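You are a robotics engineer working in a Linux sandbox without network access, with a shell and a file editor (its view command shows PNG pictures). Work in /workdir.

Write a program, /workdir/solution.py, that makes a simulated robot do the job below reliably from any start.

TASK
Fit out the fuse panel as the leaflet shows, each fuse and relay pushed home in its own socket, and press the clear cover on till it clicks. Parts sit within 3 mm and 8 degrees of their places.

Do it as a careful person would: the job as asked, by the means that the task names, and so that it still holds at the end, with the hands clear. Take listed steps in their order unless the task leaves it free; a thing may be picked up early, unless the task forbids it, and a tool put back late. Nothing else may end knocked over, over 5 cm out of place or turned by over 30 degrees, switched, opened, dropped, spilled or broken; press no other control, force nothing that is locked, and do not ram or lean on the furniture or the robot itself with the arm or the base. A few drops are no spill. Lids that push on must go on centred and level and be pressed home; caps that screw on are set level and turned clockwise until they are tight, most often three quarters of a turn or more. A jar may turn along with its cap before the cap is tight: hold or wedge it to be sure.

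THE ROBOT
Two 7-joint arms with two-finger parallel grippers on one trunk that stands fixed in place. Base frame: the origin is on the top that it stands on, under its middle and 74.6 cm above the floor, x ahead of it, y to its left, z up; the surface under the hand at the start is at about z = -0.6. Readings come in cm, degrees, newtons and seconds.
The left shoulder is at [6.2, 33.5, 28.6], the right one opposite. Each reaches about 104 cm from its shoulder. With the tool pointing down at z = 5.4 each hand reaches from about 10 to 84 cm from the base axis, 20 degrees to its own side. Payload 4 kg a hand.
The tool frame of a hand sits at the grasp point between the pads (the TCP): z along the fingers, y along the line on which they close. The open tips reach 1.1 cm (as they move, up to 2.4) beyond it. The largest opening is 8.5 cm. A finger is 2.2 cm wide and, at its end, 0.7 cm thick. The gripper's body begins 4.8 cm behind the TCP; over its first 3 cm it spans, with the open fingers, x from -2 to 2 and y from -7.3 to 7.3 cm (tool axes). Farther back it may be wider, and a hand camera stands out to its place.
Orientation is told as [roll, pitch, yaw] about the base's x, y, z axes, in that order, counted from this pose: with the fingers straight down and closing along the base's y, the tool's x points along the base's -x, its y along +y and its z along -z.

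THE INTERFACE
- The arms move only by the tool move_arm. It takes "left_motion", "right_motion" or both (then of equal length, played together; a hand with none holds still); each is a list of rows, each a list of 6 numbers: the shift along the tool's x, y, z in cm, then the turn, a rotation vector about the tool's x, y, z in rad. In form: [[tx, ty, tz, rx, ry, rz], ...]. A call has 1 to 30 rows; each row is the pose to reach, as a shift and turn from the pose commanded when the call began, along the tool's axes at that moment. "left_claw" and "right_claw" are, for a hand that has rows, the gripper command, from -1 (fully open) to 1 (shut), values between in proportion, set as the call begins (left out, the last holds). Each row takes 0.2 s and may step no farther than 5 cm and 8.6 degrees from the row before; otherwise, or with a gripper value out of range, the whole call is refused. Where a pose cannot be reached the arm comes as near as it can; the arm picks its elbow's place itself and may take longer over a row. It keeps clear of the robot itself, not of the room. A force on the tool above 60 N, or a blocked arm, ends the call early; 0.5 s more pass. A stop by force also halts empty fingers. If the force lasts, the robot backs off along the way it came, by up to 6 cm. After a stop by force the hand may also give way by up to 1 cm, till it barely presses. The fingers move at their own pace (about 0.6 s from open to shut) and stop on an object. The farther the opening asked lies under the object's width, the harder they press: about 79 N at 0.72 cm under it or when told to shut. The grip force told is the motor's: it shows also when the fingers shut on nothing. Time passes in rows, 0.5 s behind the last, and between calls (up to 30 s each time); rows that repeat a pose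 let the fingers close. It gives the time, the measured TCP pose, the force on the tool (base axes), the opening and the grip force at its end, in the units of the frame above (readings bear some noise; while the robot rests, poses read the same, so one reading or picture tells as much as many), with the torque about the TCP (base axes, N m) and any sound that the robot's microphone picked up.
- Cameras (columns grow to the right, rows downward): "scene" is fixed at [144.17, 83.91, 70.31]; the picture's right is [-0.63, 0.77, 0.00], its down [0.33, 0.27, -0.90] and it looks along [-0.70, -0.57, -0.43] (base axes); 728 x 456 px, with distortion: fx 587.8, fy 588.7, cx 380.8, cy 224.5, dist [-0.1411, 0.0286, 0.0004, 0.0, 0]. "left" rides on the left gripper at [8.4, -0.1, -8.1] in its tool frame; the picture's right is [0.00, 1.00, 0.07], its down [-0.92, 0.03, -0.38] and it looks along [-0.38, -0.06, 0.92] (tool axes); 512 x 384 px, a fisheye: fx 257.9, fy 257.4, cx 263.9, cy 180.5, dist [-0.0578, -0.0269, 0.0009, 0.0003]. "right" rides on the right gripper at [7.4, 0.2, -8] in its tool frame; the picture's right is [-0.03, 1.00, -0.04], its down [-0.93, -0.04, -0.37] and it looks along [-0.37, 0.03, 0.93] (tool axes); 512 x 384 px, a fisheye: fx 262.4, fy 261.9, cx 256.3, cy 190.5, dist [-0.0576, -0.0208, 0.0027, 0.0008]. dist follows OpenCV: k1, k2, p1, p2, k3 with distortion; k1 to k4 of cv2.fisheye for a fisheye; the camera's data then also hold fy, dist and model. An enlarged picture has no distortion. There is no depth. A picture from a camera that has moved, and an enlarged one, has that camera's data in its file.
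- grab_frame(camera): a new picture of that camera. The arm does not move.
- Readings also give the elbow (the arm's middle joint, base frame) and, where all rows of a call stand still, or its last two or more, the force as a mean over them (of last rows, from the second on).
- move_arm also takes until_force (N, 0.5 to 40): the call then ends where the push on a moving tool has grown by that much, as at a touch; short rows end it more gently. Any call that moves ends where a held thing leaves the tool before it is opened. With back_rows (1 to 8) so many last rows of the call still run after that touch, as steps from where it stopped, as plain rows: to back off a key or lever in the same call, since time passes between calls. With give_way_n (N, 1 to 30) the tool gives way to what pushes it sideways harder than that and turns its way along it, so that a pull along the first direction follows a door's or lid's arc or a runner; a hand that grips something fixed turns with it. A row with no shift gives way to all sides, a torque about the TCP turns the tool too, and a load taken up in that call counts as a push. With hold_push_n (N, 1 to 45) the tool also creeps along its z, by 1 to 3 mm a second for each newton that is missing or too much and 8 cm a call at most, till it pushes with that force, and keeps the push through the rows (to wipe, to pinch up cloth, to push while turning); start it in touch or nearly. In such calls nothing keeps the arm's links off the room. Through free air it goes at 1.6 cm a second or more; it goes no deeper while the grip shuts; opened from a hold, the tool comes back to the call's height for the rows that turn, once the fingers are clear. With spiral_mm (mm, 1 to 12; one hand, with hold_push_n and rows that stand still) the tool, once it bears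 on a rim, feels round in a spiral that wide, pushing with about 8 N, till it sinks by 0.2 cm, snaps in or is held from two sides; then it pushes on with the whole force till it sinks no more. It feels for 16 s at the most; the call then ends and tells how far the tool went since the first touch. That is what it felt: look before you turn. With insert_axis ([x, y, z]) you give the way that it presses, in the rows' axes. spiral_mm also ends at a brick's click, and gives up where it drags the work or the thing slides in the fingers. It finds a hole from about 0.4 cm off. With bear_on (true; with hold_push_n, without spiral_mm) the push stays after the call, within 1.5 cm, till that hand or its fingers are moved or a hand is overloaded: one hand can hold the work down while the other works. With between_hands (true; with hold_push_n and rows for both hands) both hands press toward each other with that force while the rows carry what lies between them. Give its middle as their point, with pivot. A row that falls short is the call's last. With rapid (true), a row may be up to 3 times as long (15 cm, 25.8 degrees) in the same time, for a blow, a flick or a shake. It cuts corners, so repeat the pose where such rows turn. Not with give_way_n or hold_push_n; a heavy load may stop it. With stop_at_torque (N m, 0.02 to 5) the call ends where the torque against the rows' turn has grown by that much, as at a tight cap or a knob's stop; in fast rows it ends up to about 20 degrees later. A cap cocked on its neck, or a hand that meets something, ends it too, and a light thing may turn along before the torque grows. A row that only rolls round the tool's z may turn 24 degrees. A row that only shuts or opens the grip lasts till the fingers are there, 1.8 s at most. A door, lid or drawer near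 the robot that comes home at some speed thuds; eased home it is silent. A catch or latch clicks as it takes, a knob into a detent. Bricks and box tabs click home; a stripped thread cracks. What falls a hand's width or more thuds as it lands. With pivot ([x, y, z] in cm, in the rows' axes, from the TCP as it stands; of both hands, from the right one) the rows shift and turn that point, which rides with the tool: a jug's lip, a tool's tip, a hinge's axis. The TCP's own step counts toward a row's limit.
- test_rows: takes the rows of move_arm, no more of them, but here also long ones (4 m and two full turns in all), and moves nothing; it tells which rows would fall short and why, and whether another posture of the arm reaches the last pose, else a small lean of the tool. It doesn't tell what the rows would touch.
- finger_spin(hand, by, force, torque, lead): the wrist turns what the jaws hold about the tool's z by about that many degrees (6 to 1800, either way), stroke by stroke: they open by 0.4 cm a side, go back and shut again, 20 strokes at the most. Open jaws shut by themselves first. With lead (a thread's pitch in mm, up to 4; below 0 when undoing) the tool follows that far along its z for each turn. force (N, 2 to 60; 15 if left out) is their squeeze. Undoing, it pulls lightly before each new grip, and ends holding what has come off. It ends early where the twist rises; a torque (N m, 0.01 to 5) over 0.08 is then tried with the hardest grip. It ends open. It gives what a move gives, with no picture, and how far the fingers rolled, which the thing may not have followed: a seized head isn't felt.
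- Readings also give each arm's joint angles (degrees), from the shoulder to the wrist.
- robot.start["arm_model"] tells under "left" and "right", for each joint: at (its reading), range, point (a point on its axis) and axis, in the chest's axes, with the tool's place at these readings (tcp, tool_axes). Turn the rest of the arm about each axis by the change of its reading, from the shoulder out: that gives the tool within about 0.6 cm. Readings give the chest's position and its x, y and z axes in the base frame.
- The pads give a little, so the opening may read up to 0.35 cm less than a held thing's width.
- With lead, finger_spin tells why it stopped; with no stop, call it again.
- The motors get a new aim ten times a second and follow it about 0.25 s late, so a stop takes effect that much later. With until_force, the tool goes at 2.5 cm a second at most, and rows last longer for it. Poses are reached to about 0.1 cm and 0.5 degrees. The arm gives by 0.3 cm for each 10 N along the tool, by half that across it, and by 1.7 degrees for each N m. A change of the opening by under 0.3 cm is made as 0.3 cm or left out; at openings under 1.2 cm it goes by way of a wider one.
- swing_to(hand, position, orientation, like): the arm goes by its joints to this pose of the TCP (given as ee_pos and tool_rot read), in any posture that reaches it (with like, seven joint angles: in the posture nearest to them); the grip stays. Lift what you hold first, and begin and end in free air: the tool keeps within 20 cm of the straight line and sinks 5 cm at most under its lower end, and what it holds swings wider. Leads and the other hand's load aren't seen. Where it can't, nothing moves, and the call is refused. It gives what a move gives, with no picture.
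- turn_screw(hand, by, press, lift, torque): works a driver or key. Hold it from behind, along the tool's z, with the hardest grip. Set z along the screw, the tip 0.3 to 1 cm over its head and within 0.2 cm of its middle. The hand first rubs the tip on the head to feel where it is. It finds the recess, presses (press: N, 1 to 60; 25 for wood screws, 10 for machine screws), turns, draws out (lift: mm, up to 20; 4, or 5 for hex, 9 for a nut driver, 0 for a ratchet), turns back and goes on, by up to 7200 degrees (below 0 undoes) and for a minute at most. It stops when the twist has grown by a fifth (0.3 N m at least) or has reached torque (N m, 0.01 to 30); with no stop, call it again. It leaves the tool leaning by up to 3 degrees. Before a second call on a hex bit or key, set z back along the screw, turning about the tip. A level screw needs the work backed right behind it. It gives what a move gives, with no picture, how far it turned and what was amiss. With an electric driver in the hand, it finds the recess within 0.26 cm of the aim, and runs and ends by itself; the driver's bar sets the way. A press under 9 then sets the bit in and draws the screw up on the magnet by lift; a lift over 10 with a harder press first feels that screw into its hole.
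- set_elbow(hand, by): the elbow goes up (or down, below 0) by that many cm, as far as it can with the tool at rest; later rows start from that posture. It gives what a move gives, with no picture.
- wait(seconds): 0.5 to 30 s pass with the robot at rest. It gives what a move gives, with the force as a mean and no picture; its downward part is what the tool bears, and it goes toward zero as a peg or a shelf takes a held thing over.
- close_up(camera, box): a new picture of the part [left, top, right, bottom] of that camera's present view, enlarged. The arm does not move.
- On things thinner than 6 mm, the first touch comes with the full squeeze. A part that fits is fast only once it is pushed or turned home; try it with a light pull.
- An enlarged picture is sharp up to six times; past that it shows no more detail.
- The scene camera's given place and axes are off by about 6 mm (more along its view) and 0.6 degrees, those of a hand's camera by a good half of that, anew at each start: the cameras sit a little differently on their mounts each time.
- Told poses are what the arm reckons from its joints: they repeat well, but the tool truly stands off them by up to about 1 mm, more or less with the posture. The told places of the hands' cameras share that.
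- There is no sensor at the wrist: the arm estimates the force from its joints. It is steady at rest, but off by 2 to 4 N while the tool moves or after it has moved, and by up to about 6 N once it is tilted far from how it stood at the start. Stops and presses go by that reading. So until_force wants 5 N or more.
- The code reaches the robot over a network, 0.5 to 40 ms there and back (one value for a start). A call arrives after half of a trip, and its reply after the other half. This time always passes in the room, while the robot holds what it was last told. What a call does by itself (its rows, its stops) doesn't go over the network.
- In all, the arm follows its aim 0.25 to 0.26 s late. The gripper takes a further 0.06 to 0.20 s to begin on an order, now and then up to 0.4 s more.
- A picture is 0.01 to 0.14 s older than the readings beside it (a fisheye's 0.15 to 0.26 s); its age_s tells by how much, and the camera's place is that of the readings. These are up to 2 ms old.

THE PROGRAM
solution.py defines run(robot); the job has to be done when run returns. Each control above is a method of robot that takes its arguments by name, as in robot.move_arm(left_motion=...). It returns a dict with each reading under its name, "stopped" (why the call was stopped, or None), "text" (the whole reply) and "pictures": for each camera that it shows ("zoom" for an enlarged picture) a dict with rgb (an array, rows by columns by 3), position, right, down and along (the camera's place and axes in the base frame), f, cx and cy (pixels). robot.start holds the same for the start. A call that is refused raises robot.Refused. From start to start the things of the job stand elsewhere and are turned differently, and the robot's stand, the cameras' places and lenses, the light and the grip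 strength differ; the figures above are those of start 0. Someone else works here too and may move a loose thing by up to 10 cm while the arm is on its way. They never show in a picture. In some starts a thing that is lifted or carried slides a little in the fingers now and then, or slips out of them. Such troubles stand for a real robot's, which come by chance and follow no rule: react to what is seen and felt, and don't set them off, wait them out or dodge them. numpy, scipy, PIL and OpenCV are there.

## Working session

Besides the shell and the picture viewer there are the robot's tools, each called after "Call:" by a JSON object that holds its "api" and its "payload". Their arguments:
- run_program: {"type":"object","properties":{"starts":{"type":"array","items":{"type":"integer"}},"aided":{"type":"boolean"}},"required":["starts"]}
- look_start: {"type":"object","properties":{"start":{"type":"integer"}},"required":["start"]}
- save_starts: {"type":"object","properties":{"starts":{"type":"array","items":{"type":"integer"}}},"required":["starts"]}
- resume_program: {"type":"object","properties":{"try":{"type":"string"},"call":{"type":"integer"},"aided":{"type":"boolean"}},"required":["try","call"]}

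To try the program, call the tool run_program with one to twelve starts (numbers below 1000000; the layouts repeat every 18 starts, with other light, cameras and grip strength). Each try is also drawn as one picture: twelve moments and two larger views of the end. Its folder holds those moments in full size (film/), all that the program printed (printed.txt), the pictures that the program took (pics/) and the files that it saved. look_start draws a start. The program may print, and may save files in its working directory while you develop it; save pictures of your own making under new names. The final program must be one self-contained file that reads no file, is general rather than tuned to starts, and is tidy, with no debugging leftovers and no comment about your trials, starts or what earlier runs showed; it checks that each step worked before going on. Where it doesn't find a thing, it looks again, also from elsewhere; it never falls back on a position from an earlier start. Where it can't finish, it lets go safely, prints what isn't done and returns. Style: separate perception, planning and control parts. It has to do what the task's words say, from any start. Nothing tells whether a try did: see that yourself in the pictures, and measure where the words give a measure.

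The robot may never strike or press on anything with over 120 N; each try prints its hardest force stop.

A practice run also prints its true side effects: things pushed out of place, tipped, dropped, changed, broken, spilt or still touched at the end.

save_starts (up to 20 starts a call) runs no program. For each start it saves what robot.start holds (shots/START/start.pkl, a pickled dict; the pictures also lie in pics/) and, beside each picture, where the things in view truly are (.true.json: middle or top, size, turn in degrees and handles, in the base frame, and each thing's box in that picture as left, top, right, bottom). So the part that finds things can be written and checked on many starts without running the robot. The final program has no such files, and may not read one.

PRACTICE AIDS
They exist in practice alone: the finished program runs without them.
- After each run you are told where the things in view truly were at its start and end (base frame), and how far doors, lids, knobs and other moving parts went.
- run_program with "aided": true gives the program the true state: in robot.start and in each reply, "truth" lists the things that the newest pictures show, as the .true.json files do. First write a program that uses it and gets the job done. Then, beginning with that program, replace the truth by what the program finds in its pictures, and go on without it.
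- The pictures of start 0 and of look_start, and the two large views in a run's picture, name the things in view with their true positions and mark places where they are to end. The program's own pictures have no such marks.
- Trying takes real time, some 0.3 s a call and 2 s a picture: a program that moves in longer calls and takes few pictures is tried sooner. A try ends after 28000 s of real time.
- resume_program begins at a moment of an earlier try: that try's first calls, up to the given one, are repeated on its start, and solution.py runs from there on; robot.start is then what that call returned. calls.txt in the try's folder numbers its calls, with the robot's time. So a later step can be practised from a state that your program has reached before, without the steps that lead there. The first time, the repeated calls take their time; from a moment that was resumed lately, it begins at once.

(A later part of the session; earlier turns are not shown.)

```bash
cd /workdir && cat src/30_kin.py src/31_views.py src/15_bench.py
```

```text
# ======================================================================================
# Planning: the arms' kinematics and bulk
# ======================================================================================

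def tool_pose(reading, side):
    axes = Rotation.from_euler("xyz", reading[f"{side}_tool_rot"], degrees=True).as_matrix() @ TOOL_DOWN
    return pose(axes, reading[f"{side}_ee_pos"])


def joint_turn(joint, angles):
    """With the arm straight up, its joints turn about z and y alternately."""
    cos, sin = np.cos(angles), np.sin(angles)
    a, b, axis = (2, 0, 1) if joint % 2 else (0, 1, 2)
    out = np.zeros(np.shape(angles) + (3, 3))
    out[..., a, a], out[..., a, b], out[..., b, a], out[..., b, b], out[..., axis, axis] = cos, -sin, sin, cos, 1
    return out


class Kinematics:
    SWIVELS = np.radians([0, -15, 15, -30, 30, -50, 50, -70, 70])

    def __init__(self, start, side):
        model = start["arm_model"][side]
        chest = pose(np.array(start["chest axes"]).T, start["chest position"])
        tool = tool_pose(start, side)
        points = np.vstack([transform(chest, model["point"]), tool[:3, 3]])
        self.limits = np.radians(model["range"])
        self.root, self.shoulder = points[0], np.r_[points[0, :2], points[1, 2]]
        self.signs, self.links = np.ones(7), np.zeros((7, 3))
        axes = np.eye(3)
        for j, (axis, angle) in enumerate(zip(model["axis"], np.radians(model["at"]))):
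            self.signs[j] = np.sign(chest[:3, :3] @ axis @ axes[:, 1 if j % 2 else 2])
            axes = axes @ joint_turn(j, self.signs[j] * angle)
            self.links[j] = (points[j + 1] - points[j]) @ axes
        self.tool_axes = axes.T @ tool[:3, :3]
        self.upper, self.fore, self.hand = self.links[1:, 2].reshape(3, 2).sum(1)

    def forward(self, joints):
        """The tool's pose and the places of the seven joints."""
        axes, points = np.eye(3), [np.broadcast_to(self.root, joints.shape[:-1] + (3,))]
        for j in range(7):
            axes = axes @ joint_turn(j, self.signs[j] * joints[..., j])
            points.append(points[-1] + axes @ self.links[j])
        return pose(axes @ self.tool_axes, points[-1]), np.stack(points[:-1], -2)

    def _to_wrist(self, wrist, swivel, flip):
        """The first four joints of an arm without side offsets, its elbow swivelled from the top."""
        reach = wrist - self.shoulder
        length, along = norm(reach), unit(reach)
        up = unit(Z - along * along[..., 2:])
        out = up * np.cos(swivel)[:, None] + np.cross(along, up) * np.sin(swivel)[:, None]
        lift = np.arccos(np.clip((self.upper ** 2 + length ** 2 - self.fore ** 2) / (2 * self.upper * length), -1, 1))
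        upper = along * np.cos(lift)[..., None] + out * np.sin(lift)[..., None]
        first = np.arctan2(flip * upper[..., 1], flip * upper[..., 0])
        second = flip * np.arccos(np.clip(upper[..., 2], -1, 1))
        fore = np.einsum("...i,...ij->...j", unit(reach - self.upper * upper), joint_turn(0, first) @ joint_turn(1, second))
        return [first, second, np.arctan2(fore[..., 1], fore[..., 0]), np.arccos(np.clip(fore[..., 2], -1, 1))]

    def postures(self, tools):
        """For each tool pose, the joints of all ways to stand (..., 36, 7), and the strain of each."""
        swivel, flip = grid(self.SWIVELS, [1, -1]).T
        wrist = (tools[..., :3, 3] - self.hand * tools[..., :3, 2])[..., None, :] + np.zeros((len(flip), 3))
        aim = wrist
        for _ in range(2):
            angles = self._to_wrist(aim, swivel, flip)
            axes, reached = np.eye(3), self.root
            for j, angle in enumerate(angles):
                axes = axes @ joint_turn(j, angle)
                reached = reached + axes @ self.links[j]
            aim = aim + wrist - reached - axes @ self.links[4]
        rest = np.swapaxes(axes, -1, -2) @ (tools[..., None, :3, :3] @ self.tool_axes.T)
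        joints = self.signs * np.concatenate([np.stack(angles + [
            np.arctan2(way * rest[..., 1, 2], way * rest[..., 0, 2]),
            way * np.arccos(np.clip(rest[..., 2, 2], -1, 1)),
            np.arctan2(way * rest[..., 2, 1], -way * rest[..., 2, 0])], -1) for way in (1, -1)], -2)
        spare = np.degrees(np.minimum(joints - self.limits[:, 0], self.limits[:, 1] - joints))
        spare[..., 3] = np.minimum(spare[..., 3], np.degrees(joints[..., 3]) - 10)
        strain = (np.maximum(22 - spare, 0) ** 2).sum(-1) / 40 + 3 * np.tile(swivel, 2) ** 2
        strain = strain + (np.maximum(12 - np.degrees(np.abs(joints[..., [1, 5]])), 0) ** 2).sum(-1) / 40
        return joints, np.where(spare.min(-1) > 4, strain, np.inf)


def fingertip(opening):
    """How far the fingertips reach beyond the TCP."""
    return np.sqrt(5.7 ** 2 - (opening / 2 - 0.55) ** 2) - 3.28


@functools.cache
def gripper_skin(opening):
    """Points on the gripper in the tool's frame, each with the gap that it should keep: (n, 4)."""
    y, tip = opening / 2, fingertip(opening)
    finger = [((-1.1, y, tip - 3.8), (1.1, y + 0.68, tip), 0.4, 0.06),
              ((-0.75, y + 0.68, tip - 3.8), (0.75, y + 1.35, tip - 0.55), 0.5, 0.1),
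              ((-1.4, y, tip - 5.3), (1.4, y + 3.1, tip - 3.85), 0.9, 0.3),
              ((-1.95, 1.0, -9.0), (1.95, 6.3 + 0.24 * y, tip - 6.0), 1.6, 0.3)]
    body = [((-5.2, -1.7, -12.2), (-3.0, 1.7, -8.3), 1.2, 0.6),
            ((6.6, -1.9, -11.8), (10.2, 1.9, -7.6), 1.3, 0.7),
            ((3.0, -1.5, -12.5), (6.6, 1.5, -10.0), 2.0, 0.7),
            ((3.0, -4.5, -16.5), (7.8, 4.5, -14.0), 2.0, 0.9)]
    skin = [(0, 0, z, 4.8) for z in (-10.5, -13.0)]
    for boxes, mirrors in ((finger, (1, -1)), (body, (1,))):
        for (low, high, spacing, gap), mirror in itertools.product(boxes, mirrors):
            skin += [(px, mirror * py, pz, gap) for px, py, pz in Box.between(np.eye(4), low, high).surface(spacing)]
    return np.array(skin)


HAND_BALLS = np.array([(0, -1.7, 0.7, 2.4), (0, 1.7, 0.7, 2.4), (0, -3.4, -3, 3.0), (0, 3.4, -3, 3.0),
                       (0, -4.4, -7, 3.2), (0, 4.4, -7, 3.2), (-1, 0, -10.5, 4.9), (8.4, 0, -9.7, 3.3),
                       (5, -2.5, -15, 3.6), (5, 2.5, -15, 3.6)])


def carried(tools, balls):
    """Balls (x, y, z, radius) that ride with the tool, in the base frame."""
    centres = transform(tools, balls[:, :3])
    return np.concatenate([centres, np.broadcast_to(balls[:, 3:], centres.shape[:-1] + (1,))], -1)


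def arm_rods(kinematics, joints):
    """Both ends and the radius of the upper arm, the forearm and the wrist, and the tool's pose."""
    tool, points = kinematics.forward(joints)
    shoulder, elbow, wrist = (points[..., j, :] for j in (1, 3, 5))
    flange = tool[..., :3, 3] - 16 * tool[..., :3, 2]
    return [(0.6 * shoulder + 0.4 * elbow, elbow, 6.0), (elbow, wrist, 5.4), (wrist, flange, 4.8)], tool


def arm_balls(kinematics, joints, hand_balls=HAND_BALLS[:0]):
    rods, tool = arm_rods(kinematics, joints)
    balls = [np.concatenate([a + (b - a) * t, np.full(a.shape[:-1] + (1,), radius)], -1)
             for (a, b, radius), count in zip(rods, (5, 7, 5)) for t in np.linspace(0, 1, count)]
    return np.concatenate([np.stack(balls, -2), carried(tool, hand_balls)], -2)


def gaps(boxes, balls, enough=4.0):
    """The gap between each ball and the nearest box, as far as it is less than enough."""
    centres, radii = balls[..., :3], balls[..., 3]
    out = np.full(radii.shape, float(enough))
    if out.size:
        flat = centres.reshape(-1, 3)
        middle = (flat.min(0) + flat.max(0)) / 2
        spread = (norm(centres - middle) + radii).max() + enough
        for box in boxes:
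            if box.distance(middle) < spread:
                out = np.minimum(out, box.distance(centres) - radii)
    return out


def travel_time(a, b):
    change = np.abs(a - b)
    return 2.4 * change.max(-1) + 0.3 * change.sum(-1)


def best_postures(kinematics, paths, costs, joints_now, boxes, is_free=lambda index: True):
    """Yields (cost, index, joints) for the tool paths (n, k, 4, 4) that the arm can follow, cheapest first."""
    if not len(paths):
        return
    joints, strain = kinematics.postures(paths)
    totals = np.asarray(costs, float)[:, None] + strain.max(1)
    if joints_now is not None:
        totals += 0.4 * travel_time(joints[:, 0], joints_now)
    totals[np.abs(np.diff(joints, axis=1)).max((1, 3), initial=0) > np.radians(50)] = np.inf
    checked = np.zeros(len(paths), bool)
    while np.isfinite(totals.min()):
        index, way = np.unravel_index(totals.argmin(), totals.shape)
        if checked[index]:
            yield totals[index, way], index, joints[index, :, way]
            totals[index] = np.inf
        elif is_free(index):
            ways = np.flatnonzero(np.isfinite(totals[index]))
            gap = gaps(boxes, arm_balls(kinematics, joints[index][:, ways])).min((0, 2))
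            totals[index, ways] += np.where(gap > 1.2, 4 - gap, np.inf)
            checked[index] = True
        else:
            totals[index] = np.inf


def joint_line(a, b, step=np.radians(2.0)):
    return np.linspace(a, b, int(np.abs(b - a).max() / step) + 2)


def plan_route(kinematics, first, last, boxes, hand_balls):
    """Postures that lead from first to last by free, straight joint moves, or None."""
    ends = arm_balls(kinematics, np.array([first, last]), hand_balls)
    end_gaps = gaps(boxes, ends)

    def is_free(a, b):
        balls = arm_balls(kinematics, joint_line(a, b), hand_balls)
        from_ends = norm(balls[:, None, :, :3] - ends[..., :3])
        wanted = np.minimum((end_gaps - 0.5 + 0.1 * from_ends).min(1), 3.0)
        return (gaps(boxes, balls) >= wanted).all()

    if is_free(first, last):
        return [last]
    random = np.random.default_rng(0)
    for scatter in (0.2, 0.45, 0.8):
        nodes = first + np.clip(random.uniform(-0.3, 1.3, (300, 1)), 0, 1) * (last - first)
        raised = np.sign(nodes[:, 1:2]) * [0, -0.8, 0, 0, 0, 0, 0] + [0, 0, 0, -0.5, 0, 0, 0]
        nodes += (random.normal(size=nodes.shape) + raised) * scatter * random.uniform(0.3, 1.5, (300, 1))
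        nodes = np.clip(nodes, kinematics.limits[:, 0] + 0.2, kinematics.limits[:, 1] - 0.2)
        nodes = np.vstack([first, last, nodes[gaps(boxes, arm_balls(kinematics, nodes, hand_balls)).min(1) > 3.5][:40]])
        times, passed = travel_time(nodes[:, None], nodes) + 1.0, set()
        times[0, 1] = times[1, 0] = 0
        for _ in range(120):
            total, previous = dijkstra(times, indices=1, return_predecessors=True)
            if not np.isfinite(total[0]):
                break
            route = [0]
            while route[-1] != 1:
                route.append(previous[route[-1]])
            for a, b in zip(route, route[1:]):
                if (a, b) not in passed and not is_free(nodes[a], nodes[b]):
                    times[a, b] = times[b, a] = 0
                    break
                passed.add((a, b))
            else:
                return list(nodes[route[1:]])
    return None


def swing_stages(kinematics, first, last):
    """Splits a joint move until the tool neither strays nor sinks farther than a swing allows."""
    line = joint_line(first, last)
    places = kinematics.forward(line)[0][:, :3, 3]
    stray = norm(places - np.linspace(places[0], places[-1], len(line))).max()
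    if stray < 16 and places[:, 2].min() > min(places[0, 2], places[-1, 2]) - 3.5:
        return [last]
    middle = (first + last) / 2
    return swing_stages(kinematics, first, middle) + swing_stages(kinematics, middle, last)
# ======================================================================================
# Planning: where to look from
# ======================================================================================

SIGHT_AXES = turn(Y, -10)       # its z is the middle of what the hand camera sees past the fingers


def leaning(leans_deg, count=8):
    """Directions that lean from straight up by these angles, all round."""
    lean, azimuth = np.radians(grid(leans_deg, np.arange(count) * 360 / count)).T
    directions = np.c_[np.sin(lean) * np.cos(azimuth), np.sin(lean) * np.sin(azimuth), np.cos(lean)]
    return np.unique(directions.round(6) + 0.0, axis=0)


def view_poses(camera_place, target, wanted_side, distances, leans_deg=(0, 12, 24, 36, 46)):
    """Tool poses that put the target before the camera, and what each costs for its wrong side or distance."""
    sides = np.vstack([wanted_side, leaning(leans_deg)])
    side_index, roll, distance = grid(range(len(sides)), range(0, 360, 45), distances).T
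    sides = sides[side_index.astype(int)]
    across = unit(np.cross(Y, -sides))
    axes = np.stack([across, np.cross(-sides, across), -sides], -1) @ turn(Z, roll) @ SIGHT_AXES.T
    tools = pose(axes, target + sides * distance[:, None] - axes @ camera_place)
    off_side = np.degrees(np.arccos(np.clip(sides @ wanted_side, -1, 1)))
    return tools, 0.25 * off_side + 0.3 * np.abs(distance - distances[0])


def in_sight(eyes, targets, boxes, spare=1.0):
    """Whether the lines from the eyes to the targets pass the boxes."""
    points = eyes + np.multiply.outer(np.linspace(0.05, 0.9, 14), targets - eyes)
    return gaps(boxes, np.concatenate([points, 0 * points[..., :1]], -1), spare + 1).min(0) > spare


def survey_poses(camera_place, panel):
    """Tool poses that look down on the bench round the panel, from before the leaflet."""
    spots = transform(panel.frame, grid(range(-36, 37, 12), (-16, -2, 12), [-3]))
    tools = np.vstack([view_poses(camera_place, spot, Z, [45], (18, 32))[0][::3] for spot in spots])
    eyes = transform(inverse(panel.frame) @ tools, [camera_place])[:, 0]
    return tools[eyes[:, 1] < 22]


def covered(tools, camera_place, cells):
    """Which cells of the bench the wide views from each tool pose show well."""
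    rays = cells - transform(tools, [camera_place])
    local = rays @ (tools[..., :3, :3] @ SIGHT_AXES)
    inside = (np.abs(local[..., :2]) < local[..., 2:] * [0.4, 0.72]).all(-1)
    return inside & (norm(rays) < 62) & (unit(rays)[..., 2] < -0.7)
# ======================================================================================
# Perception: what else stands on the bench
# ======================================================================================

RACK_HEIGHT = 1.65


def share_of_views(views, masks, points):
    """For each point, the share of the views that show it in which it lies in their mask."""
    values, shown = zip(*(view.sample(np.float32(mask), points) for view, mask in zip(views, masks)))
    return np.sum(np.multiply(values, shown), 0) / np.maximum(np.sum(shown, 0), 1)


def footprints(boxes, points, margin):
    """Which points of a level sheet have one of the boxes near them or up to 4 cm above."""
    balls = np.concatenate([points, np.full(points.shape[:-1] + (1,), margin)], -1)
    return np.any([gaps(boxes, balls + [0, 0, lift, 0]) < 0 for lift in (0, 2, 4)], 0)


def find_racks(views, panel, solids):
    """Boxes for the low wooden racks."""
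    cell = 0.25
    height = RACK_HEIGHT * panel.scale
    xs, ys = np.arange(-55, 55, cell), np.arange(-35, 35, cell)
    level = pose(panel.frame[:3, :3], [*panel.centre[:2], panel.bench])
    points = sheet(level, xs, ys, height)
    wood = share_of_views(views, [Colours(view, view.rgb).wood for view in views], points) > 0.6
    wood[wood] = ~footprints(solids, points[wood], 0.9)
    wood = ndimage.binary_opening(ndimage.binary_closing(wood, np.ones((4, 4))), np.ones((4, 4)))
    racks = []
    for outline in cv2.findContours(np.uint8(wood), cv2.RETR_EXTERNAL, cv2.CHAIN_APPROX_SIMPLE)[0]:
        middle, size, yaw_deg = cv2.minAreaRect(np.float32(outline * cell + [xs[0], ys[0]]))
        if 30 < np.prod(size) < 400 and cv2.contourArea(outline) * cell ** 2 > 0.7 * np.prod(size):
            racks.append(Box(level @ pose(turn(Z, yaw_deg), [*middle, 0]), [*np.add(size, cell) / 2, height]))
    return racks


class Relief:
    """Stands in for all that has no model: where the bench is not seen, something solid is assumed.

    It is taken to rise steeply from its rim; a large pale thing is a leaflet that leans back from its foot.
    """
    CELL, HIGHEST = 0.6, 24.0

    def __init__(self, views, panel, solids):
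        xs, ys, zs = (np.arange(low, high, self.CELL) for low, high in ((-75, 75), (-60, 60), (0, 34)))
        level = pose(panel.frame[:3, :3], [*panel.centre[:2], panel.bench])
        self.to_cells = inverse(level @ pose(self.CELL * np.eye(3), [xs[0], ys[0], 0]))
        points = sheet(level, xs, ys)
        colours = [Colours(view, cv2.GaussianBlur(view.rgb, (0, 0), 1.5)) for view in views]
        taken = share_of_views(views, [c.bench for c in colours], points) < 0.15
        taken = ~ndimage.binary_opening(~taken, np.ones((3, 3)))
        taken[taken] = ~footprints(solids, points[taken], 2.0)
        taken = ndimage.binary_opening(taken, np.ones((2, 2)))
        depths = ndimage.distance_transform_edt(taken)
        leaflets = taken & (share_of_views(views, [c.pale for c in colours], points) > 0.5)
        leaflets = ndimage.binary_opening(ndimage.binary_closing(leaflets, np.ones((12, 12))) & taken, np.ones((12, 12)))
        behind = ndimage.maximum_filter1d(leaflets, 51, axis=0, origin=25).cumsum(0)
        behind *= np.diff(behind, axis=0, prepend=0)
        depths = np.maximum(depths, ndimage.maximum_filter1d(behind, 7, axis=1))
        self.heights = np.where(depths > 0, np.minimum(1.0 + 1.8 * self.CELL * depths, self.HIGHEST), -1)
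        self._lower_beside_leaflet(taken, leaflets, len(xs) // 2)
        self.field = np.float32(ndimage.distance_transform_edt(zs > self.heights.T[..., None]) - 0.5) * self.CELL

    def _lower_beside_leaflet(self, taken, leaflets, column):
        """The job's leaflet is no wider than its foot; beside that, it only hides the bench."""
        if leaflets[:, column].any():
            foot = leaflets[:, column - 15:column + 15].any(1).argmax()
            runs = ndimage.label(taken[foot + 1:foot + 4].any(0))[0]
            across = np.flatnonzero(runs == runs[column])
            if runs[column] and len(across) * self.CELL > 38:
                for side in (slice(max(across[0] - 20, 0), across[0]), slice(across[-1] + 1, across[-1] + 21)):
                    self.heights[foot:foot + 36, side] = np.minimum(self.heights[foot:foot + 36, side], 1.0)

    def distance(self, points):
        cells = transform(self.to_cells, np.reshape(points, (-1, 3)))
        return ndimage.map_coordinates(self.field, cells.T, order=1, mode="nearest").reshape(np.shape(points)[:-1])


def robot_stand(shoulders):
    """Boxes for the arms' columns and feet, and for the mast between them."""
    boxes = [Box.rod((0, 0, 0), (0, 0, 6), 6.5), Box.between(np.eye(4), (-13, -3, 8), (6, 3, 11)), Box.rod((0, 0, 10), (-16, 0, 70), 2.5)]
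    for shoulder in shoulders:
        foot = shoulder * [1, 1, 0]
        boxes += [Box.rod(foot, shoulder, 5.2), Box(pose(position=foot - Z), [5.5, 5.5, 1.6])]
    return boxes
```

```bash
cd /workdir && cat src/13_shape.py src/14_find.py
```

```text
# ======================================================================================
# Perception: the pose of a thing of known shape, from its edges in one or more views
# ======================================================================================

def spread(low, high, spacing):
    count = max(int(round((high - low) / spacing)), 1)
    return low + (high - low) * (np.arange(count) + 0.5) / count


def box_edges(centre, half, spacing):
    """Samples of a box's edges: point, direction and the normals of the two faces, (n, 4, 3)."""
    edges = []
    for (along, a, b), way_a, way_b in itertools.product(((X, Y, Z), (Y, Z, X), (Z, X, Y)), (1, -1), (1, -1)):
        corner = centre + (way_a * a + way_b * b) * half
        reach = 0.92 * along @ half
        edges += [(corner + along * t, along, way_a * a, way_b * b) for t in spread(-reach, reach, spacing)]
    return np.array(edges)


class Thing:
    """Something to be fitted. Its frame is at the middle of the body that the fingers take, z up as fitted."""

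    def __init__(self, kind, half, rounding, hue=0.0):
        self.kind, self.half, self.rounding, self.hue = kind, half, rounding, hue
        self.is_fuse = kind in FUSES
        self.frame, self.quality, self.horn_evidence = None, 0.0, 0.0
        self.faces = np.array([((normal + np.roll(np.abs(normal), 1) * a + np.roll(np.abs(normal), 2) * b) * half, normal)
                               for normal in np.vstack([np.eye(3), -np.eye(3)]) for a, b in grid(*[[-0.6, 0.6]] * 2)])
        self.coarse_edges, self.edges = (np.vstack([box_edges(0 * Z, half - rounding, spacing), self.other_edges(spacing)])
                                         for spacing in (0.5, 0.2))

    @property
    def centre(self):
        return self.frame[:3, 3]

    def seat(self, socket, depth):
        """The pose in which the thing has entered a socket by a depth; at its full stroke it is home."""
        return socket @ pose(position=(-self.tip - depth) * Z)

    def tip_in(self, socket):
        """Where the lower end is, in a socket's frame."""
        return transform(inverse(socket) @ self.frame, [self.tip * Z])[0]

    def skin(self):
        """Points on the surface, in the thing's frame."""
        return np.vstack([box.surface(self.radius / 6) for box in self.boxes(np.eye(4))])

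    def hidden(self, points, eyes):
        """Whether the body stands between points and eyes, all in the thing's frame."""
        rays = eyes - points + 1e-9
        a, b = (-self.half - points) / rays, (self.half - points) / rays
        return np.maximum(np.minimum(a, b).max(-1), 0) < np.maximum(a, b).min(-1)

    def edge_weights(self, edges, eyes):
        """1 for an edge on the outline, less for one between two faces in view, 0 for a hidden one."""
        rays = eyes - edges[:, 0]
        facing = ((rays * edges[:, 2]).sum(-1) > 0).astype(int) + ((rays * edges[:, 3]).sum(-1) > 0)
        weights = np.array([0.0, 1.0, 0.4])[facing]
        pin = ~edges[:, 2].any(1)
        weights[..., pin] = ~self.hidden(edges[pin, 0], eyes)
        return weights


class Part(Thing):
    """A fuse or relay; x runs across its flat pins."""
    radius, cell = 3.0, 0.13

    def __init__(self, kind, scale, hue):
        if kind in FUSES:
            half, pins, pin_half, pin_length = (0.45, 1.46, 1.075), grid([0], [-0.815, 0.815]), 0.41, 1.27
        else:
            half, pins, pin_half, pin_length = (1.2, 1.4, 1.25), grid([-0.71, 0.71], [-0.75, 0.75]), 0.32, 1.11
        half = np.multiply(half, scale)
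        self.pins, self.pin_half, self.stroke = pins * scale, pin_half * scale, pin_length * scale
        self.tip = -half[2] - self.stroke
        self.pin_spots = np.array([(x, y, z) for x, y in self.pins for z in spread(self.tip, -half[2], 0.4)])
        self.rests = [pose(turn(Y, -90), half[0] * Z), pose(turn(X, 90), half[1] * Z)][:1 if kind in FUSES else 2]
        super().__init__(kind, half, 0.12 if kind in FUSES else 0.16, hue)

    def other_edges(self, spacing):
        edges = []
        for x, y in self.pins:
            edges += [((x, y + way * self.pin_half, z), Z, 0 * Z, 0 * Z)
                      for way in (1, -1) for z in spread(self.tip + 0.15, -self.half[2] - 0.05, spacing)]
            edges += [((x, y + t, self.tip), Y, 0 * Z, 0 * Z) for t in spread(-0.2, 0.2, spacing)]
        return np.array(edges)

    def boxes(self, frame):
        reach = np.abs(self.pins).max(0) + [0.05, self.pin_half]
        return [Box(frame, self.half), Box.between(frame, (*-reach, self.tip), (*reach, 0))]


class Cover(Thing):
    """The clear cover. Its body is the handle, which runs along y."""
    radius, cell = 13.5, 0.2

    def __init__(self, scale):
        half, self.shell = np.multiply((0.69, 3.0, 0.85), scale), np.multiply((7.32, 10.12, 1.95), scale)
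        self.tip, self.stroke = -half[2] - 2 * self.shell[2], LEDGE_DEPTH * scale
        self.pin_spots = np.zeros((0, 3))
        self.rests = [pose(position=-self.tip * Z)]
        super().__init__("cover", half, 0.3)

    def other_edges(self, spacing):
        return box_edges((self.tip + self.shell[2]) * Z, self.shell, 3 * spacing)

    def boxes(self, frame):
        return [Box(frame, self.half), Box(frame @ pose(position=(self.tip + self.shell[2]) * Z), self.shell)]


def edge_channels(rgb):
    logs = np.log(rgb.astype(np.float32) + 30)
    mean = logs.mean(-1, keepdims=True)
    return 0.6 * mean + 1.6 * (logs - mean)


class Patch:
    """The picture of the surroundings of a point, square to the line of sight, in cells of one size."""

    def __init__(self, view, centre, cells, cell):
        self.centre, self.cell, self.eye = centre, cell, view.position
        self.distance = norm(centre - self.eye)
        along = unit(centre - self.eye)
        right = unit(np.cross(view.frame[:3, 1], along))
        self.axes = np.stack([right, np.cross(along, right), along], -1)
        steps = np.arange(-3 * cells - 1, 3 * cells + 2) * cell / 3
        rgb, shown = view.sample(view.rgb, sheet(pose(self.axes, centre), steps, steps))
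        self.rgb = cv2.resize(rgb, (2 * cells + 1,) * 2, interpolation=cv2.INTER_AREA)
        self.shown = shown[1::3, 1::3]

    def cells(self, offsets):
        local = offsets @ self.axes
        return local[..., :2] / (1 + local[..., 2:] / self.distance) / self.cell

    def edges(self):
        """Edge strength times the cosine and the sine of twice the edge's direction."""
        channels = edge_channels(self.rgb)
        dx, dy = cv2.Scharr(channels, -1, 1, 0) / 16, cv2.Scharr(channels, -1, 0, 1) / 16
        level = cv2.dilate((dx * dx + dy * dy).sum(-1), np.ones((3, 3))) + 0.07 ** 2
        return [1.4 * cv2.GaussianBlur(a.sum(-1) / level * self.shown, (0, 0), 0.7) for a in (dy * dy - dx * dx, -2 * dx * dy)]


def unhidden(points, eye, solids):
    """Whether the points are in view past solids that stand close to them."""
    rays = points + np.multiply.outer([0.1, 0.4, 0.8, 1.3, 1.9, 2.6, 3.5, 4.5], unit(eye - points))
    return gaps(solids, np.concatenate([rays, 0 * rays[..., :1]], -1), 0.1).min(0) > -0.03


def match_scores(view, part, axes, centres, solids=()):
    """How well the shape explains the view, for each orientation (rows) and place (columns)."""
    middle, cell = centres.mean(0), part.cell
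    window, reach = int(part.radius / cell), int(1.15 * norm(centres - middle).max() / cell) + 1
    patch = Patch(view, middle, window + reach, cell)
    colours = Colours(view, patch.rgb)
    layers = np.array(patch.edges() + [colours.body(part) * patch.shown, colours.pale * patch.shown], np.float32)
    side = layers.shape[1]

    def indices(points, layer):
        cells = np.clip(np.rint(patch.cells(points @ np.swapaxes(axes, 1, 2))), -window, window).astype(int) + side // 2
        return (layer * side + cells[..., 1]) * side + cells[..., 0]

    def in_view(points):
        return unhidden(middle + points @ np.swapaxes(axes, 1, 2), patch.eye, solids) if solids else 1

    eyes = ((patch.eye - middle) @ axes)[:, None]
    edges = part.coarse_edges
    along = edges[:, 1] @ np.swapaxes(axes, 1, 2) @ patch.axes[:, :2]
    angle = 2 * np.arctan2(along[..., 1], along[..., 0])
    seen = part.edge_weights(edges, eyes) * in_view(edges[:, 0])
    on_edges = seen * norm(along)
    areas = part.half.prod() / np.abs(part.faces[:, 1] @ part.half) * in_view(part.faces[:, 0])
    on_body = 1.2 * areas * np.maximum((unit(eyes - part.faces[:, 0]) * part.faces[:, 1]).sum(-1), 0)
    on_pins = ~part.hidden(part.pin_spots, eyes) * in_view(part.pin_spots) * (0.15 + 0.85 * np.abs(unit(eyes)[..., 0]))
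    weights = np.hstack([on_edges * np.cos(angle), on_edges * np.sin(angle), on_body, on_pins]).astype(np.float32)
    places = np.hstack([indices(points, layer) for layer, points in
                        enumerate((edges[:, 0], edges[:, 0], part.faces[:, 0], part.pin_spots))])
    used, columns = np.unique(places.ravel(), return_inverse=True)
    templates = csr_matrix((weights.ravel(), columns, np.arange(len(axes) + 1) * weights.shape[1]))
    templates.eliminate_zeros()
    shifts = np.clip(np.rint(patch.cells(centres - middle)), -reach, reach).astype(int) @ [1, side]
    shifts, which = np.unique(shifts, return_inverse=True)
    full = (np.hstack([on_edges * seen, 0 * seen, on_body, on_pins]) * patch.shown.ravel()[places % side ** 2]).sum(1) + 8
    return (templates @ layers.ravel()[used[:, None] + shifts] / np.float32(full[:, None]))[:, which]


def best_matches(views, part, axes, centres, count):
    """The best few clearly different poses among all these orientations at all these places."""
    scores = sum(match_scores(view, part, axes, centres) for view in views) / len(views)
    places, best = scores.argmax(1), scores.max(1)
    matches = []
    while len(matches) < count and best.max() > -1:
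        index = best.argmax()
        matches.append((best[index], pose(axes[index], centres[places[index]])))
        alike = np.einsum("nij,ij->nj", axes, axes[index])
        best[(np.abs(alike[:, 0]) > 0.9) & (alike[:, 2] > 0.9)] = -1
    return matches


def edge_misses(view, channels, part, frame, reach, solids):
    """For the edge samples in view: their places, normals, how far off the picture has them, and their weights."""
    edges = part.edges
    weights = part.edge_weights(edges, transform(inverse(frame), [view.position]))
    points, rays = transform(frame, edges[:, 0]), transform(frame, edges[:, 0]) - view.position
    normals = np.cross(edges[:, 1] @ frame[:3, :3].T, unit(rays))
    lengths, normals = norm(normals), unit(normals)
    outward = (unit(edges[:, 2] + edges[:, 3]) @ frame[:3, :3].T * normals).sum(1)
    rounding = part.rounding * (np.abs(edges[:, 0]) < part.half).all(1)
    points = points + normals * (rounding * np.where(weights == 1, np.sign(outward), outward))[:, None]
    keep = (weights > 0) & (lengths > 0.25) & unhidden(points, view.position, solids)
    points, normals = points[keep], normals[keep]
    grain = max(norm(rays).mean() / view.focal[0], 0.03)
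    offsets = np.arange(-reach - 2 * grain, reach + 2.01 * grain, grain / 2)
    profiles, shown = view.sample(channels, points[:, None] + normals[:, None] * offsets[:, None])
    slopes = 5 * norm(ndimage.gaussian_filter1d(profiles, 1.3, axis=1, order=1, mode="nearest"))
    crests = slopes == ndimage.maximum_filter1d(slopes, 3, axis=1)
    merit = crests * slopes / (slopes + 0.15) * np.exp(-0.7 * (offsets / (reach + grain)) ** 2)
    near = np.abs(np.arange(len(offsets)) - merit.argmax(1)[:, None]) <= 1
    misses, contrast = peak(slopes * near, offsets)
    return points, normals, misses, weights[keep] ** 2 * lengths[keep] * shown.all(1), ramp(contrast, 0.02, 0.08), grain


def refine(views, part, frame, freedom, axes=np.eye(3), solids=()):
    """Moves a pose onto the edges in the views; returns it and the share of its edges that are there.

    The freedom tells how far it may be off along and about the given axes, in cm and degrees.
    """
    channels = [edge_channels(view.rgb) for view in views]
    stiffness = np.kron(np.eye(2), axes.T) / np.r_[freedom[:3], np.radians(freedom[3:])][:, None]
    moved = np.zeros(6)
    for reach in (0.3, 0.2, 0.12, 0.08, 0.08):
        rows, wanted, shares = [stiffness], [-stiffness @ moved], []
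        for view, image in zip(views, channels):
            points, normals, misses, weights, found, grain = edge_misses(view, image, part, frame, reach, solids)
            trust = np.sqrt(weights * found / (1 + (misses / (0.4 * reach)) ** 2)) / grain
            rows.append(np.hstack([normals, np.cross(points - frame[:3, 3], normals)]) * trust[:, None])
            wanted.append(misses * trust)
            shares.append((weights * found * ramp(np.abs(misses), 0.06 + 0.6 * grain, 0.02 + 0.3 * grain)).sum() / max(weights.sum(), 20))
        step = np.linalg.lstsq(np.vstack(rows), np.concatenate(wanted), rcond=None)[0]
        frame = pose(rotation(step[3:]) @ frame[:3, :3], frame[:3, 3] + step[:3])
        moved += step
    return frame, np.mean(shares)


def isolation(view, part, frame):
    """The share of the body's outline beyond which its colour does not go on."""
    patch = Patch(view, frame[:3, 3], 36, 0.1)
    corners = patch.cells(grid(*[[-1, 1]] * 3) * part.half @ frame[:3, :3].T) + 36
    body = cv2.fillConvexPoly(np.zeros((73, 73), np.uint8), cv2.convexHull(np.rint(corners).astype(np.int32)), 1)
    beyond = ndimage.distance_transform_edt(1 - body) - ndimage.distance_transform_edt(body)
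    channels = edge_channels(patch.rgb)
    own = np.median(channels[beyond < -1], 0)
    return ramp(norm(channels[(beyond > 3) & (beyond < 7)] - own), 0.1, 0.25).mean()


def print_agreement(views, part, frame):
    """The share of the faces in view that look as they should: the top printed, the others plain."""
    spots = grid(*[np.linspace(-0.6, 0.6, 13)] * 2)
    plane = np.c_[spots, np.ones(len(spots))]
    agreements, weights = [0.5], [0.1]
    for view, normal in itertools.product(views, np.vstack([np.eye(3), -np.eye(3)])):
        points = transform(frame, (normal + spots @ np.eye(3)[normal == 0]) * part.half)
        facing = unit(view.position - points.mean(0)) @ frame[:3, :3] @ normal
        if facing > 0.25:
            logs = np.log(view.sample(view.rgb, points)[0].mean(-1) + 20)
            printed = ramp(np.std(logs - plane @ np.linalg.lstsq(plane, logs, rcond=None)[0]), 0.03, 0.09)
            agreements.append(printed if normal[2] > 0 else 1 - printed)
            weights.append(facing)
    return np.average(agreements, weights=weights)


def best_fit(views, part, frames, freedom, solids=()):
    """Refines each pose and returns the best one's quality, from 0 to about 1, and the pose."""
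    fits = []
    solids = [solid for solid in solids if solid.distance(frames[0][:3, 3]) < part.radius + 4]
    for frame in frames:
        frame, share = refine(views, part, frame, freedom, solids=solids)
        match = np.mean([match_scores(view, part, frame[None, :3, :3], frame[None, :3, 3], solids) for view in views])
        isolated = np.mean([isolation(view, part, frame) for view in views])
        overlap = -min([solid.distance(transform(frame, part.skin())).min() for solid in solids], default=0)
        printing = 1 if part.kind == "cover" else 0.75 + 0.27 * print_agreement(views, part, frame)
        fits.append(((share + match) / 2 * min(isolated + 0.15, 1) * ramp(overlap, 1.2, 0.25) * printing, frame))
    return max(fits, key=lambda fit: fit[0])


def all_orientations(step_deg=13):
    """Evenly spread orientations, without the half turn about z that leaves a part the same."""
    count = int(41253 / step_deg ** 2)
    tilts = turn(Z, 137.508 * np.arange(count)) @ turn(Y, np.degrees(np.arccos(np.linspace(1, -1, count))))
    return (tilts[:, None] @ turn(Z, spread(0, 180, step_deg))).reshape(-1, 3, 3)


def look_alikes(part, frame):
    """The poses in which the body fills about the same room, with the pins on any side."""
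    turns = Rotation.create_group("O").as_matrix()
    turns = turns[(np.abs(np.abs(turns) @ part.half - part.half).max(1) < 0.25) & (turns[..., 0].sum(1) > 0)]
    return frame @ pose(turns)


def fit_lying(views, part, spot, level, solids, reach=1.2):
    """The best pose of a thing that lies squarely at a level near a spot."""
    steps, frames = np.arange(-reach, reach + 0.01, 0.125), []
    yaws = turn(Z, spread(0, 360, min(6, 30 / part.radius)))
    for rest in part.rests:
        centres = grid(spot[0] + steps, spot[1] + steps, [level + rest[2, 3]])
        frames += [frame for _, frame in best_matches(views, part, yaws @ rest[:3, :3], centres, 2)]
    return best_fit(views, part, frames, (1, 1, 0.004, 0.1, 0.1, 20), solids)


def fit_anyhow(views, part, spot, solids, reach=1.4):
    """The best pose of a part that may stand or lean in any way near a spot."""
    offsets, freedom = grid(*[np.arange(-reach, reach + 0.01, 0.2)] * 3), (1, 1, 0.5, 20, 20, 20)
    matches = best_matches(views, part, all_orientations(), spot + offsets[norm(offsets) < 1.15 * reach], 10)
    _, frame = best_fit(views, part, [frame for _, frame in matches], freedom, solids)
    _, frame = best_fit(views, part, look_alikes(part, frame), freedom, solids)
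    nudges = np.vstack([0 * Z, np.eye(3), -np.eye(3)])
    return best_fit(views, part, pose(turn(nudges, 9) @ frame[:3, :3], frame[:3, 3] + 0.18 * np.cross(Z, nudges)), freedom, solids)


def fit_in_hand(views, part, tool, grip):
    """The share of a held thing's edges that are seen, and its pose; it may have slid or turned between the pads.

    A turn, or a shift along the line of sight, hardly shows, so it is believed only where it is large.
    """
    frame, closing = tool @ inverse(grip), tool[:3, 1]
    across = unit(np.cross(closing, frame[:3, 3] - views[0].position))
    axes = np.stack([across, closing, np.cross(across, closing)], -1)

    def best(shifts, turns_deg, freedom):
        fits = [refine(views, part, pose(turn(closing, degrees) @ frame[:3, :3], frame[:3, 3] + shift * across), freedom, axes)
                for shift, degrees in grid(shifts, turns_deg)]
        return max(fits, key=lambda fit: fit[1] - np.dot(difference(fit[0], frame), (0.06, 0.002)))[::-1]

    straight = best((0, -0.45, 0.45), [0], (0.3, 0.03, 0.02, 0.3, 0.3, 0.3))
    turned = best((0, -0.45, 0.45), (0, -14, 14), (0.3, 0.03, 0.2, 0.3, 5, 0.3))
    distance, degrees = difference(straight[1], turned[1])
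    return turned if turned[0] > straight[0] + 0.1 and (distance > 0.3 or degrees > 7) else straight
# ======================================================================================
# Perception: finding the loose parts and telling them apart
# ======================================================================================

Face = collections.namedtuple("Face", "view spot kind hue")
LEAST_QUALITY = 0.38
PRINT_CELL = 0.025


def faces_in(view, level):
    """Evenly coloured patches that have the size of a part or of the cover's handle."""
    rgb = cv2.GaussianBlur(view.rgb, (0, 0), 0.9)
    channels, colours = edge_channels(rgb), Colours(view, rgb)
    even = sum(cv2.Scharr(channels, -1, *way) ** 2 for way in ((1, 0), (0, 1))).sum(-1) < 1.3 ** 2
    for kind, mask, height, lengths in (("20 A", colours.vivid, 1.0, (1.6, 4.4)), ("fan", colours.dark, 2.0, (1.6, 4.8)),
                                        ("horn", colours.pale, 2.0, (1.6, 5.4)), ("cover", 1 - colours.vivid - colours.pale, 5.0, (4.2, 7.0))):
        _, labels, stats, middles = cv2.connectedComponentsWithStats(np.uint8(even & (mask > 0.5)), connectivity=4)
        for k in np.flatnonzero(stats[1:, 4] > 20) + 1:
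            spot = view.on_level(middles[k], level + height)
            grain = norm(spot - view.position) / view.focal[0]
            corners = np.cumsum(stats[k, :4].reshape(2, 2), 0)
            if 0.8 < stats[k, 4] * grain ** 2 < 14 and view.shows(corners, 3).all():
                inside = labels == k
                short, long = np.sort(cv2.minAreaRect(cv2.findNonZero(np.uint8(inside)))[1]) * grain
                if short > 0.5 and lengths[0] < long < lengths[1] and (kind != "cover" or long > 1.8 * short):
                    yield Face(view, spot, kind, colours.mean_hue(inside))


def seed_groups(views, level):
    """The faces of all views, grouped by place and colour; the best attested group comes first."""
    faces = [face for view in views for face in faces_in(view, level)]
    alike = np.array([[a.kind == b.kind and norm(a.spot - b.spot) < 1.9 and (a.kind not in FUSES or hue_gap(a.hue, b.hue) < 14)
                       for a in faces] for b in faces])
    while alike.any():
        members = np.flatnonzero(alike[alike.sum(1).argmax()])
        alike[members] = alike[:, members] = False
        yield [faces[k] for k in members]


def measure_hue(views, part):
    """A fuse's hue, where possible from the faces that the light does not wash out."""
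    hues, weights = [], []
    for view in views:
        colours = Colours(view, Patch(view, part.centre, 15, 0.1).rgb)
        hues.append((colours.hue - part.hue + 180) % 360 - 180)
        weights.append((colours.vivid > 0.9) * np.where(colours.washed_out, 0.01, 1) * (np.abs(hues[-1]) < 55))
    hues, weights = np.ravel(hues), np.ravel(weights)
    order = hues.argsort()
    return part.hue + hues[order][np.searchsorted(weights[order].cumsum(), weights.sum() / 2)] * (weights.sum() > 0)


def may_be(thing, kind):
    """Whether a face or a thing has about the colour of a kind."""
    if thing.kind in FUSES and kind in FUSES:
        return hue_gap(thing.hue, HUES_DEG[kind]) < 40
    return thing.kind == kind or {thing.kind, kind} == set(PALE_RELAYS)


def find_things(views, kinds, panel, solids, on_panel=False, region=None):
    """All that lies on the bench, or on the panel, beside the known solids and looks like one of the kinds."""
    level, found = panel.centre[2] if on_panel else panel.bench, []
    for group in seed_groups(views, level):
        face, spot = group[0], np.mean([face.spot for face in group], 0)
        showing = list(dict.fromkeys(face.view for face in group))
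        beside_panel = panel.boxes()[0].distance(np.r_[spot[:2], panel.bench + 1])
        in_region = (beside_panel < 1.0 if on_panel else beside_panel > 0.3) and (not region or region.distance(spot) < 0)
        explained = any(norm(spot - thing.centre) < 2.3 and thing.quality > 0.5 and may_be(face, thing.kind) for thing in found)
        attested = len(showing) >= 0.3 * sum(view.shows(view.project(spot), 25) for view in views)
        kind = next((kind for kind in kinds if may_be(face, kind)), None)
        if explained or not (in_region and attested and kind):
            continue
        thing = Cover(panel.scale) if kind == "cover" else Part(kind, panel.scale, face.hue)
        fit = fit_lying(showing[:3], thing, spot, level, solids)
        if fit[0] < 0.57 and kind != "cover" and len(showing) > 1:
            leaning_fit = fit_anyhow(showing[:3], thing, spot + 0.4 * Z, solids)
            fit = leaning_fit if leaning_fit[0] > fit[0] + 0.04 else fit
        thing.quality, thing.frame = fit
        if thing.quality > LEAST_QUALITY:
            thing.hue = measure_hue(showing, thing)
            found.append(thing)
    return found


def choose_parts(candidates, kinds, casts_deg):
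    """Picks the best candidate for each of the kinds, as far as there is one, and names it so.

    All hues may be off by one of the given casts.
    """
    distinct = []
    for thing in sorted(candidates, key=lambda thing: -thing.quality):
        if thing.quality > LEAST_QUALITY and all(norm(thing.centre - other.centre) > 1.9 for other in distinct):
            distinct.append(thing)

    def fitness(thing, kind, cast_deg):
        if thing.is_fuse and kind in FUSES:
            return max(1 - (hue_gap(thing.hue, HUES_DEG[kind] + cast_deg) / 40) ** 2, 0)
        if {thing.kind, kind} <= set(PALE_RELAYS):
            return min(1 + 2 * thing.horn_evidence * (1 if kind == "horn" else -1), 1.2)
        return thing.kind == kind

    choices = []
    for cast_deg in casts_deg:
        merits = np.reshape([thing.quality * fitness(thing, kind, cast_deg) for thing in distinct for kind in kinds], (-1, len(kinds)))
        rows, columns = linear_sum_assignment(-merits)
        choices.append((merits[rows, columns].sum(), [(r, c) for r, c in zip(rows, columns) if merits[r, c] > 0.3]))
    pairs = max(choices)[1]
    for row, column in pairs:
        distinct[row].kind = kinds[column]
    return [distinct[row] for row, _ in pairs]


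def relay_word(views, panel, index):
    """The word on a socket's label, at the size at which it is printed on the relay."""
    xs, ys = np.arange(-0.9, 0.91, PRINT_CELL) / 0.71, np.arange(0.25, -0.26, -PRINT_CELL) / 0.71
    view = label_views(views, panel, index)[0]
    return view.sample(view.grey(), panel.place(sheet(pose(position=SOCKETS[index] - 2.02 * Y), xs, ys)))[0]


def horn_evidence(views, relay, words):
    """Above zero if a pale relay is the horn's: by the word on its top or, failing that, faintly by its whiteness."""
    steps = np.arange(-1.6, 1.61, PRINT_CELL) * relay.half[0] / 1.2
    tops = [view.sample(view.grey(), sheet(relay.frame @ pose(turn(Z, degrees)), steps, -steps, relay.half[2]))[0]
            for view in views for degrees in range(0, 360, 90)]
    pump, horn = (max(-cv2.matchTemplate(top, words[kind], cv2.TM_CCOEFF_NORMED).min() for top in tops) for kind in PALE_RELAYS)
    if max(pump, horn) > 0.68:
        return horn - pump
    return 0.1 * (np.mean([np.percentile(Colours(view, Patch(view, relay.centre, 12, 0.1).rgb).light, 90) for view in views]) - 0.38)
```

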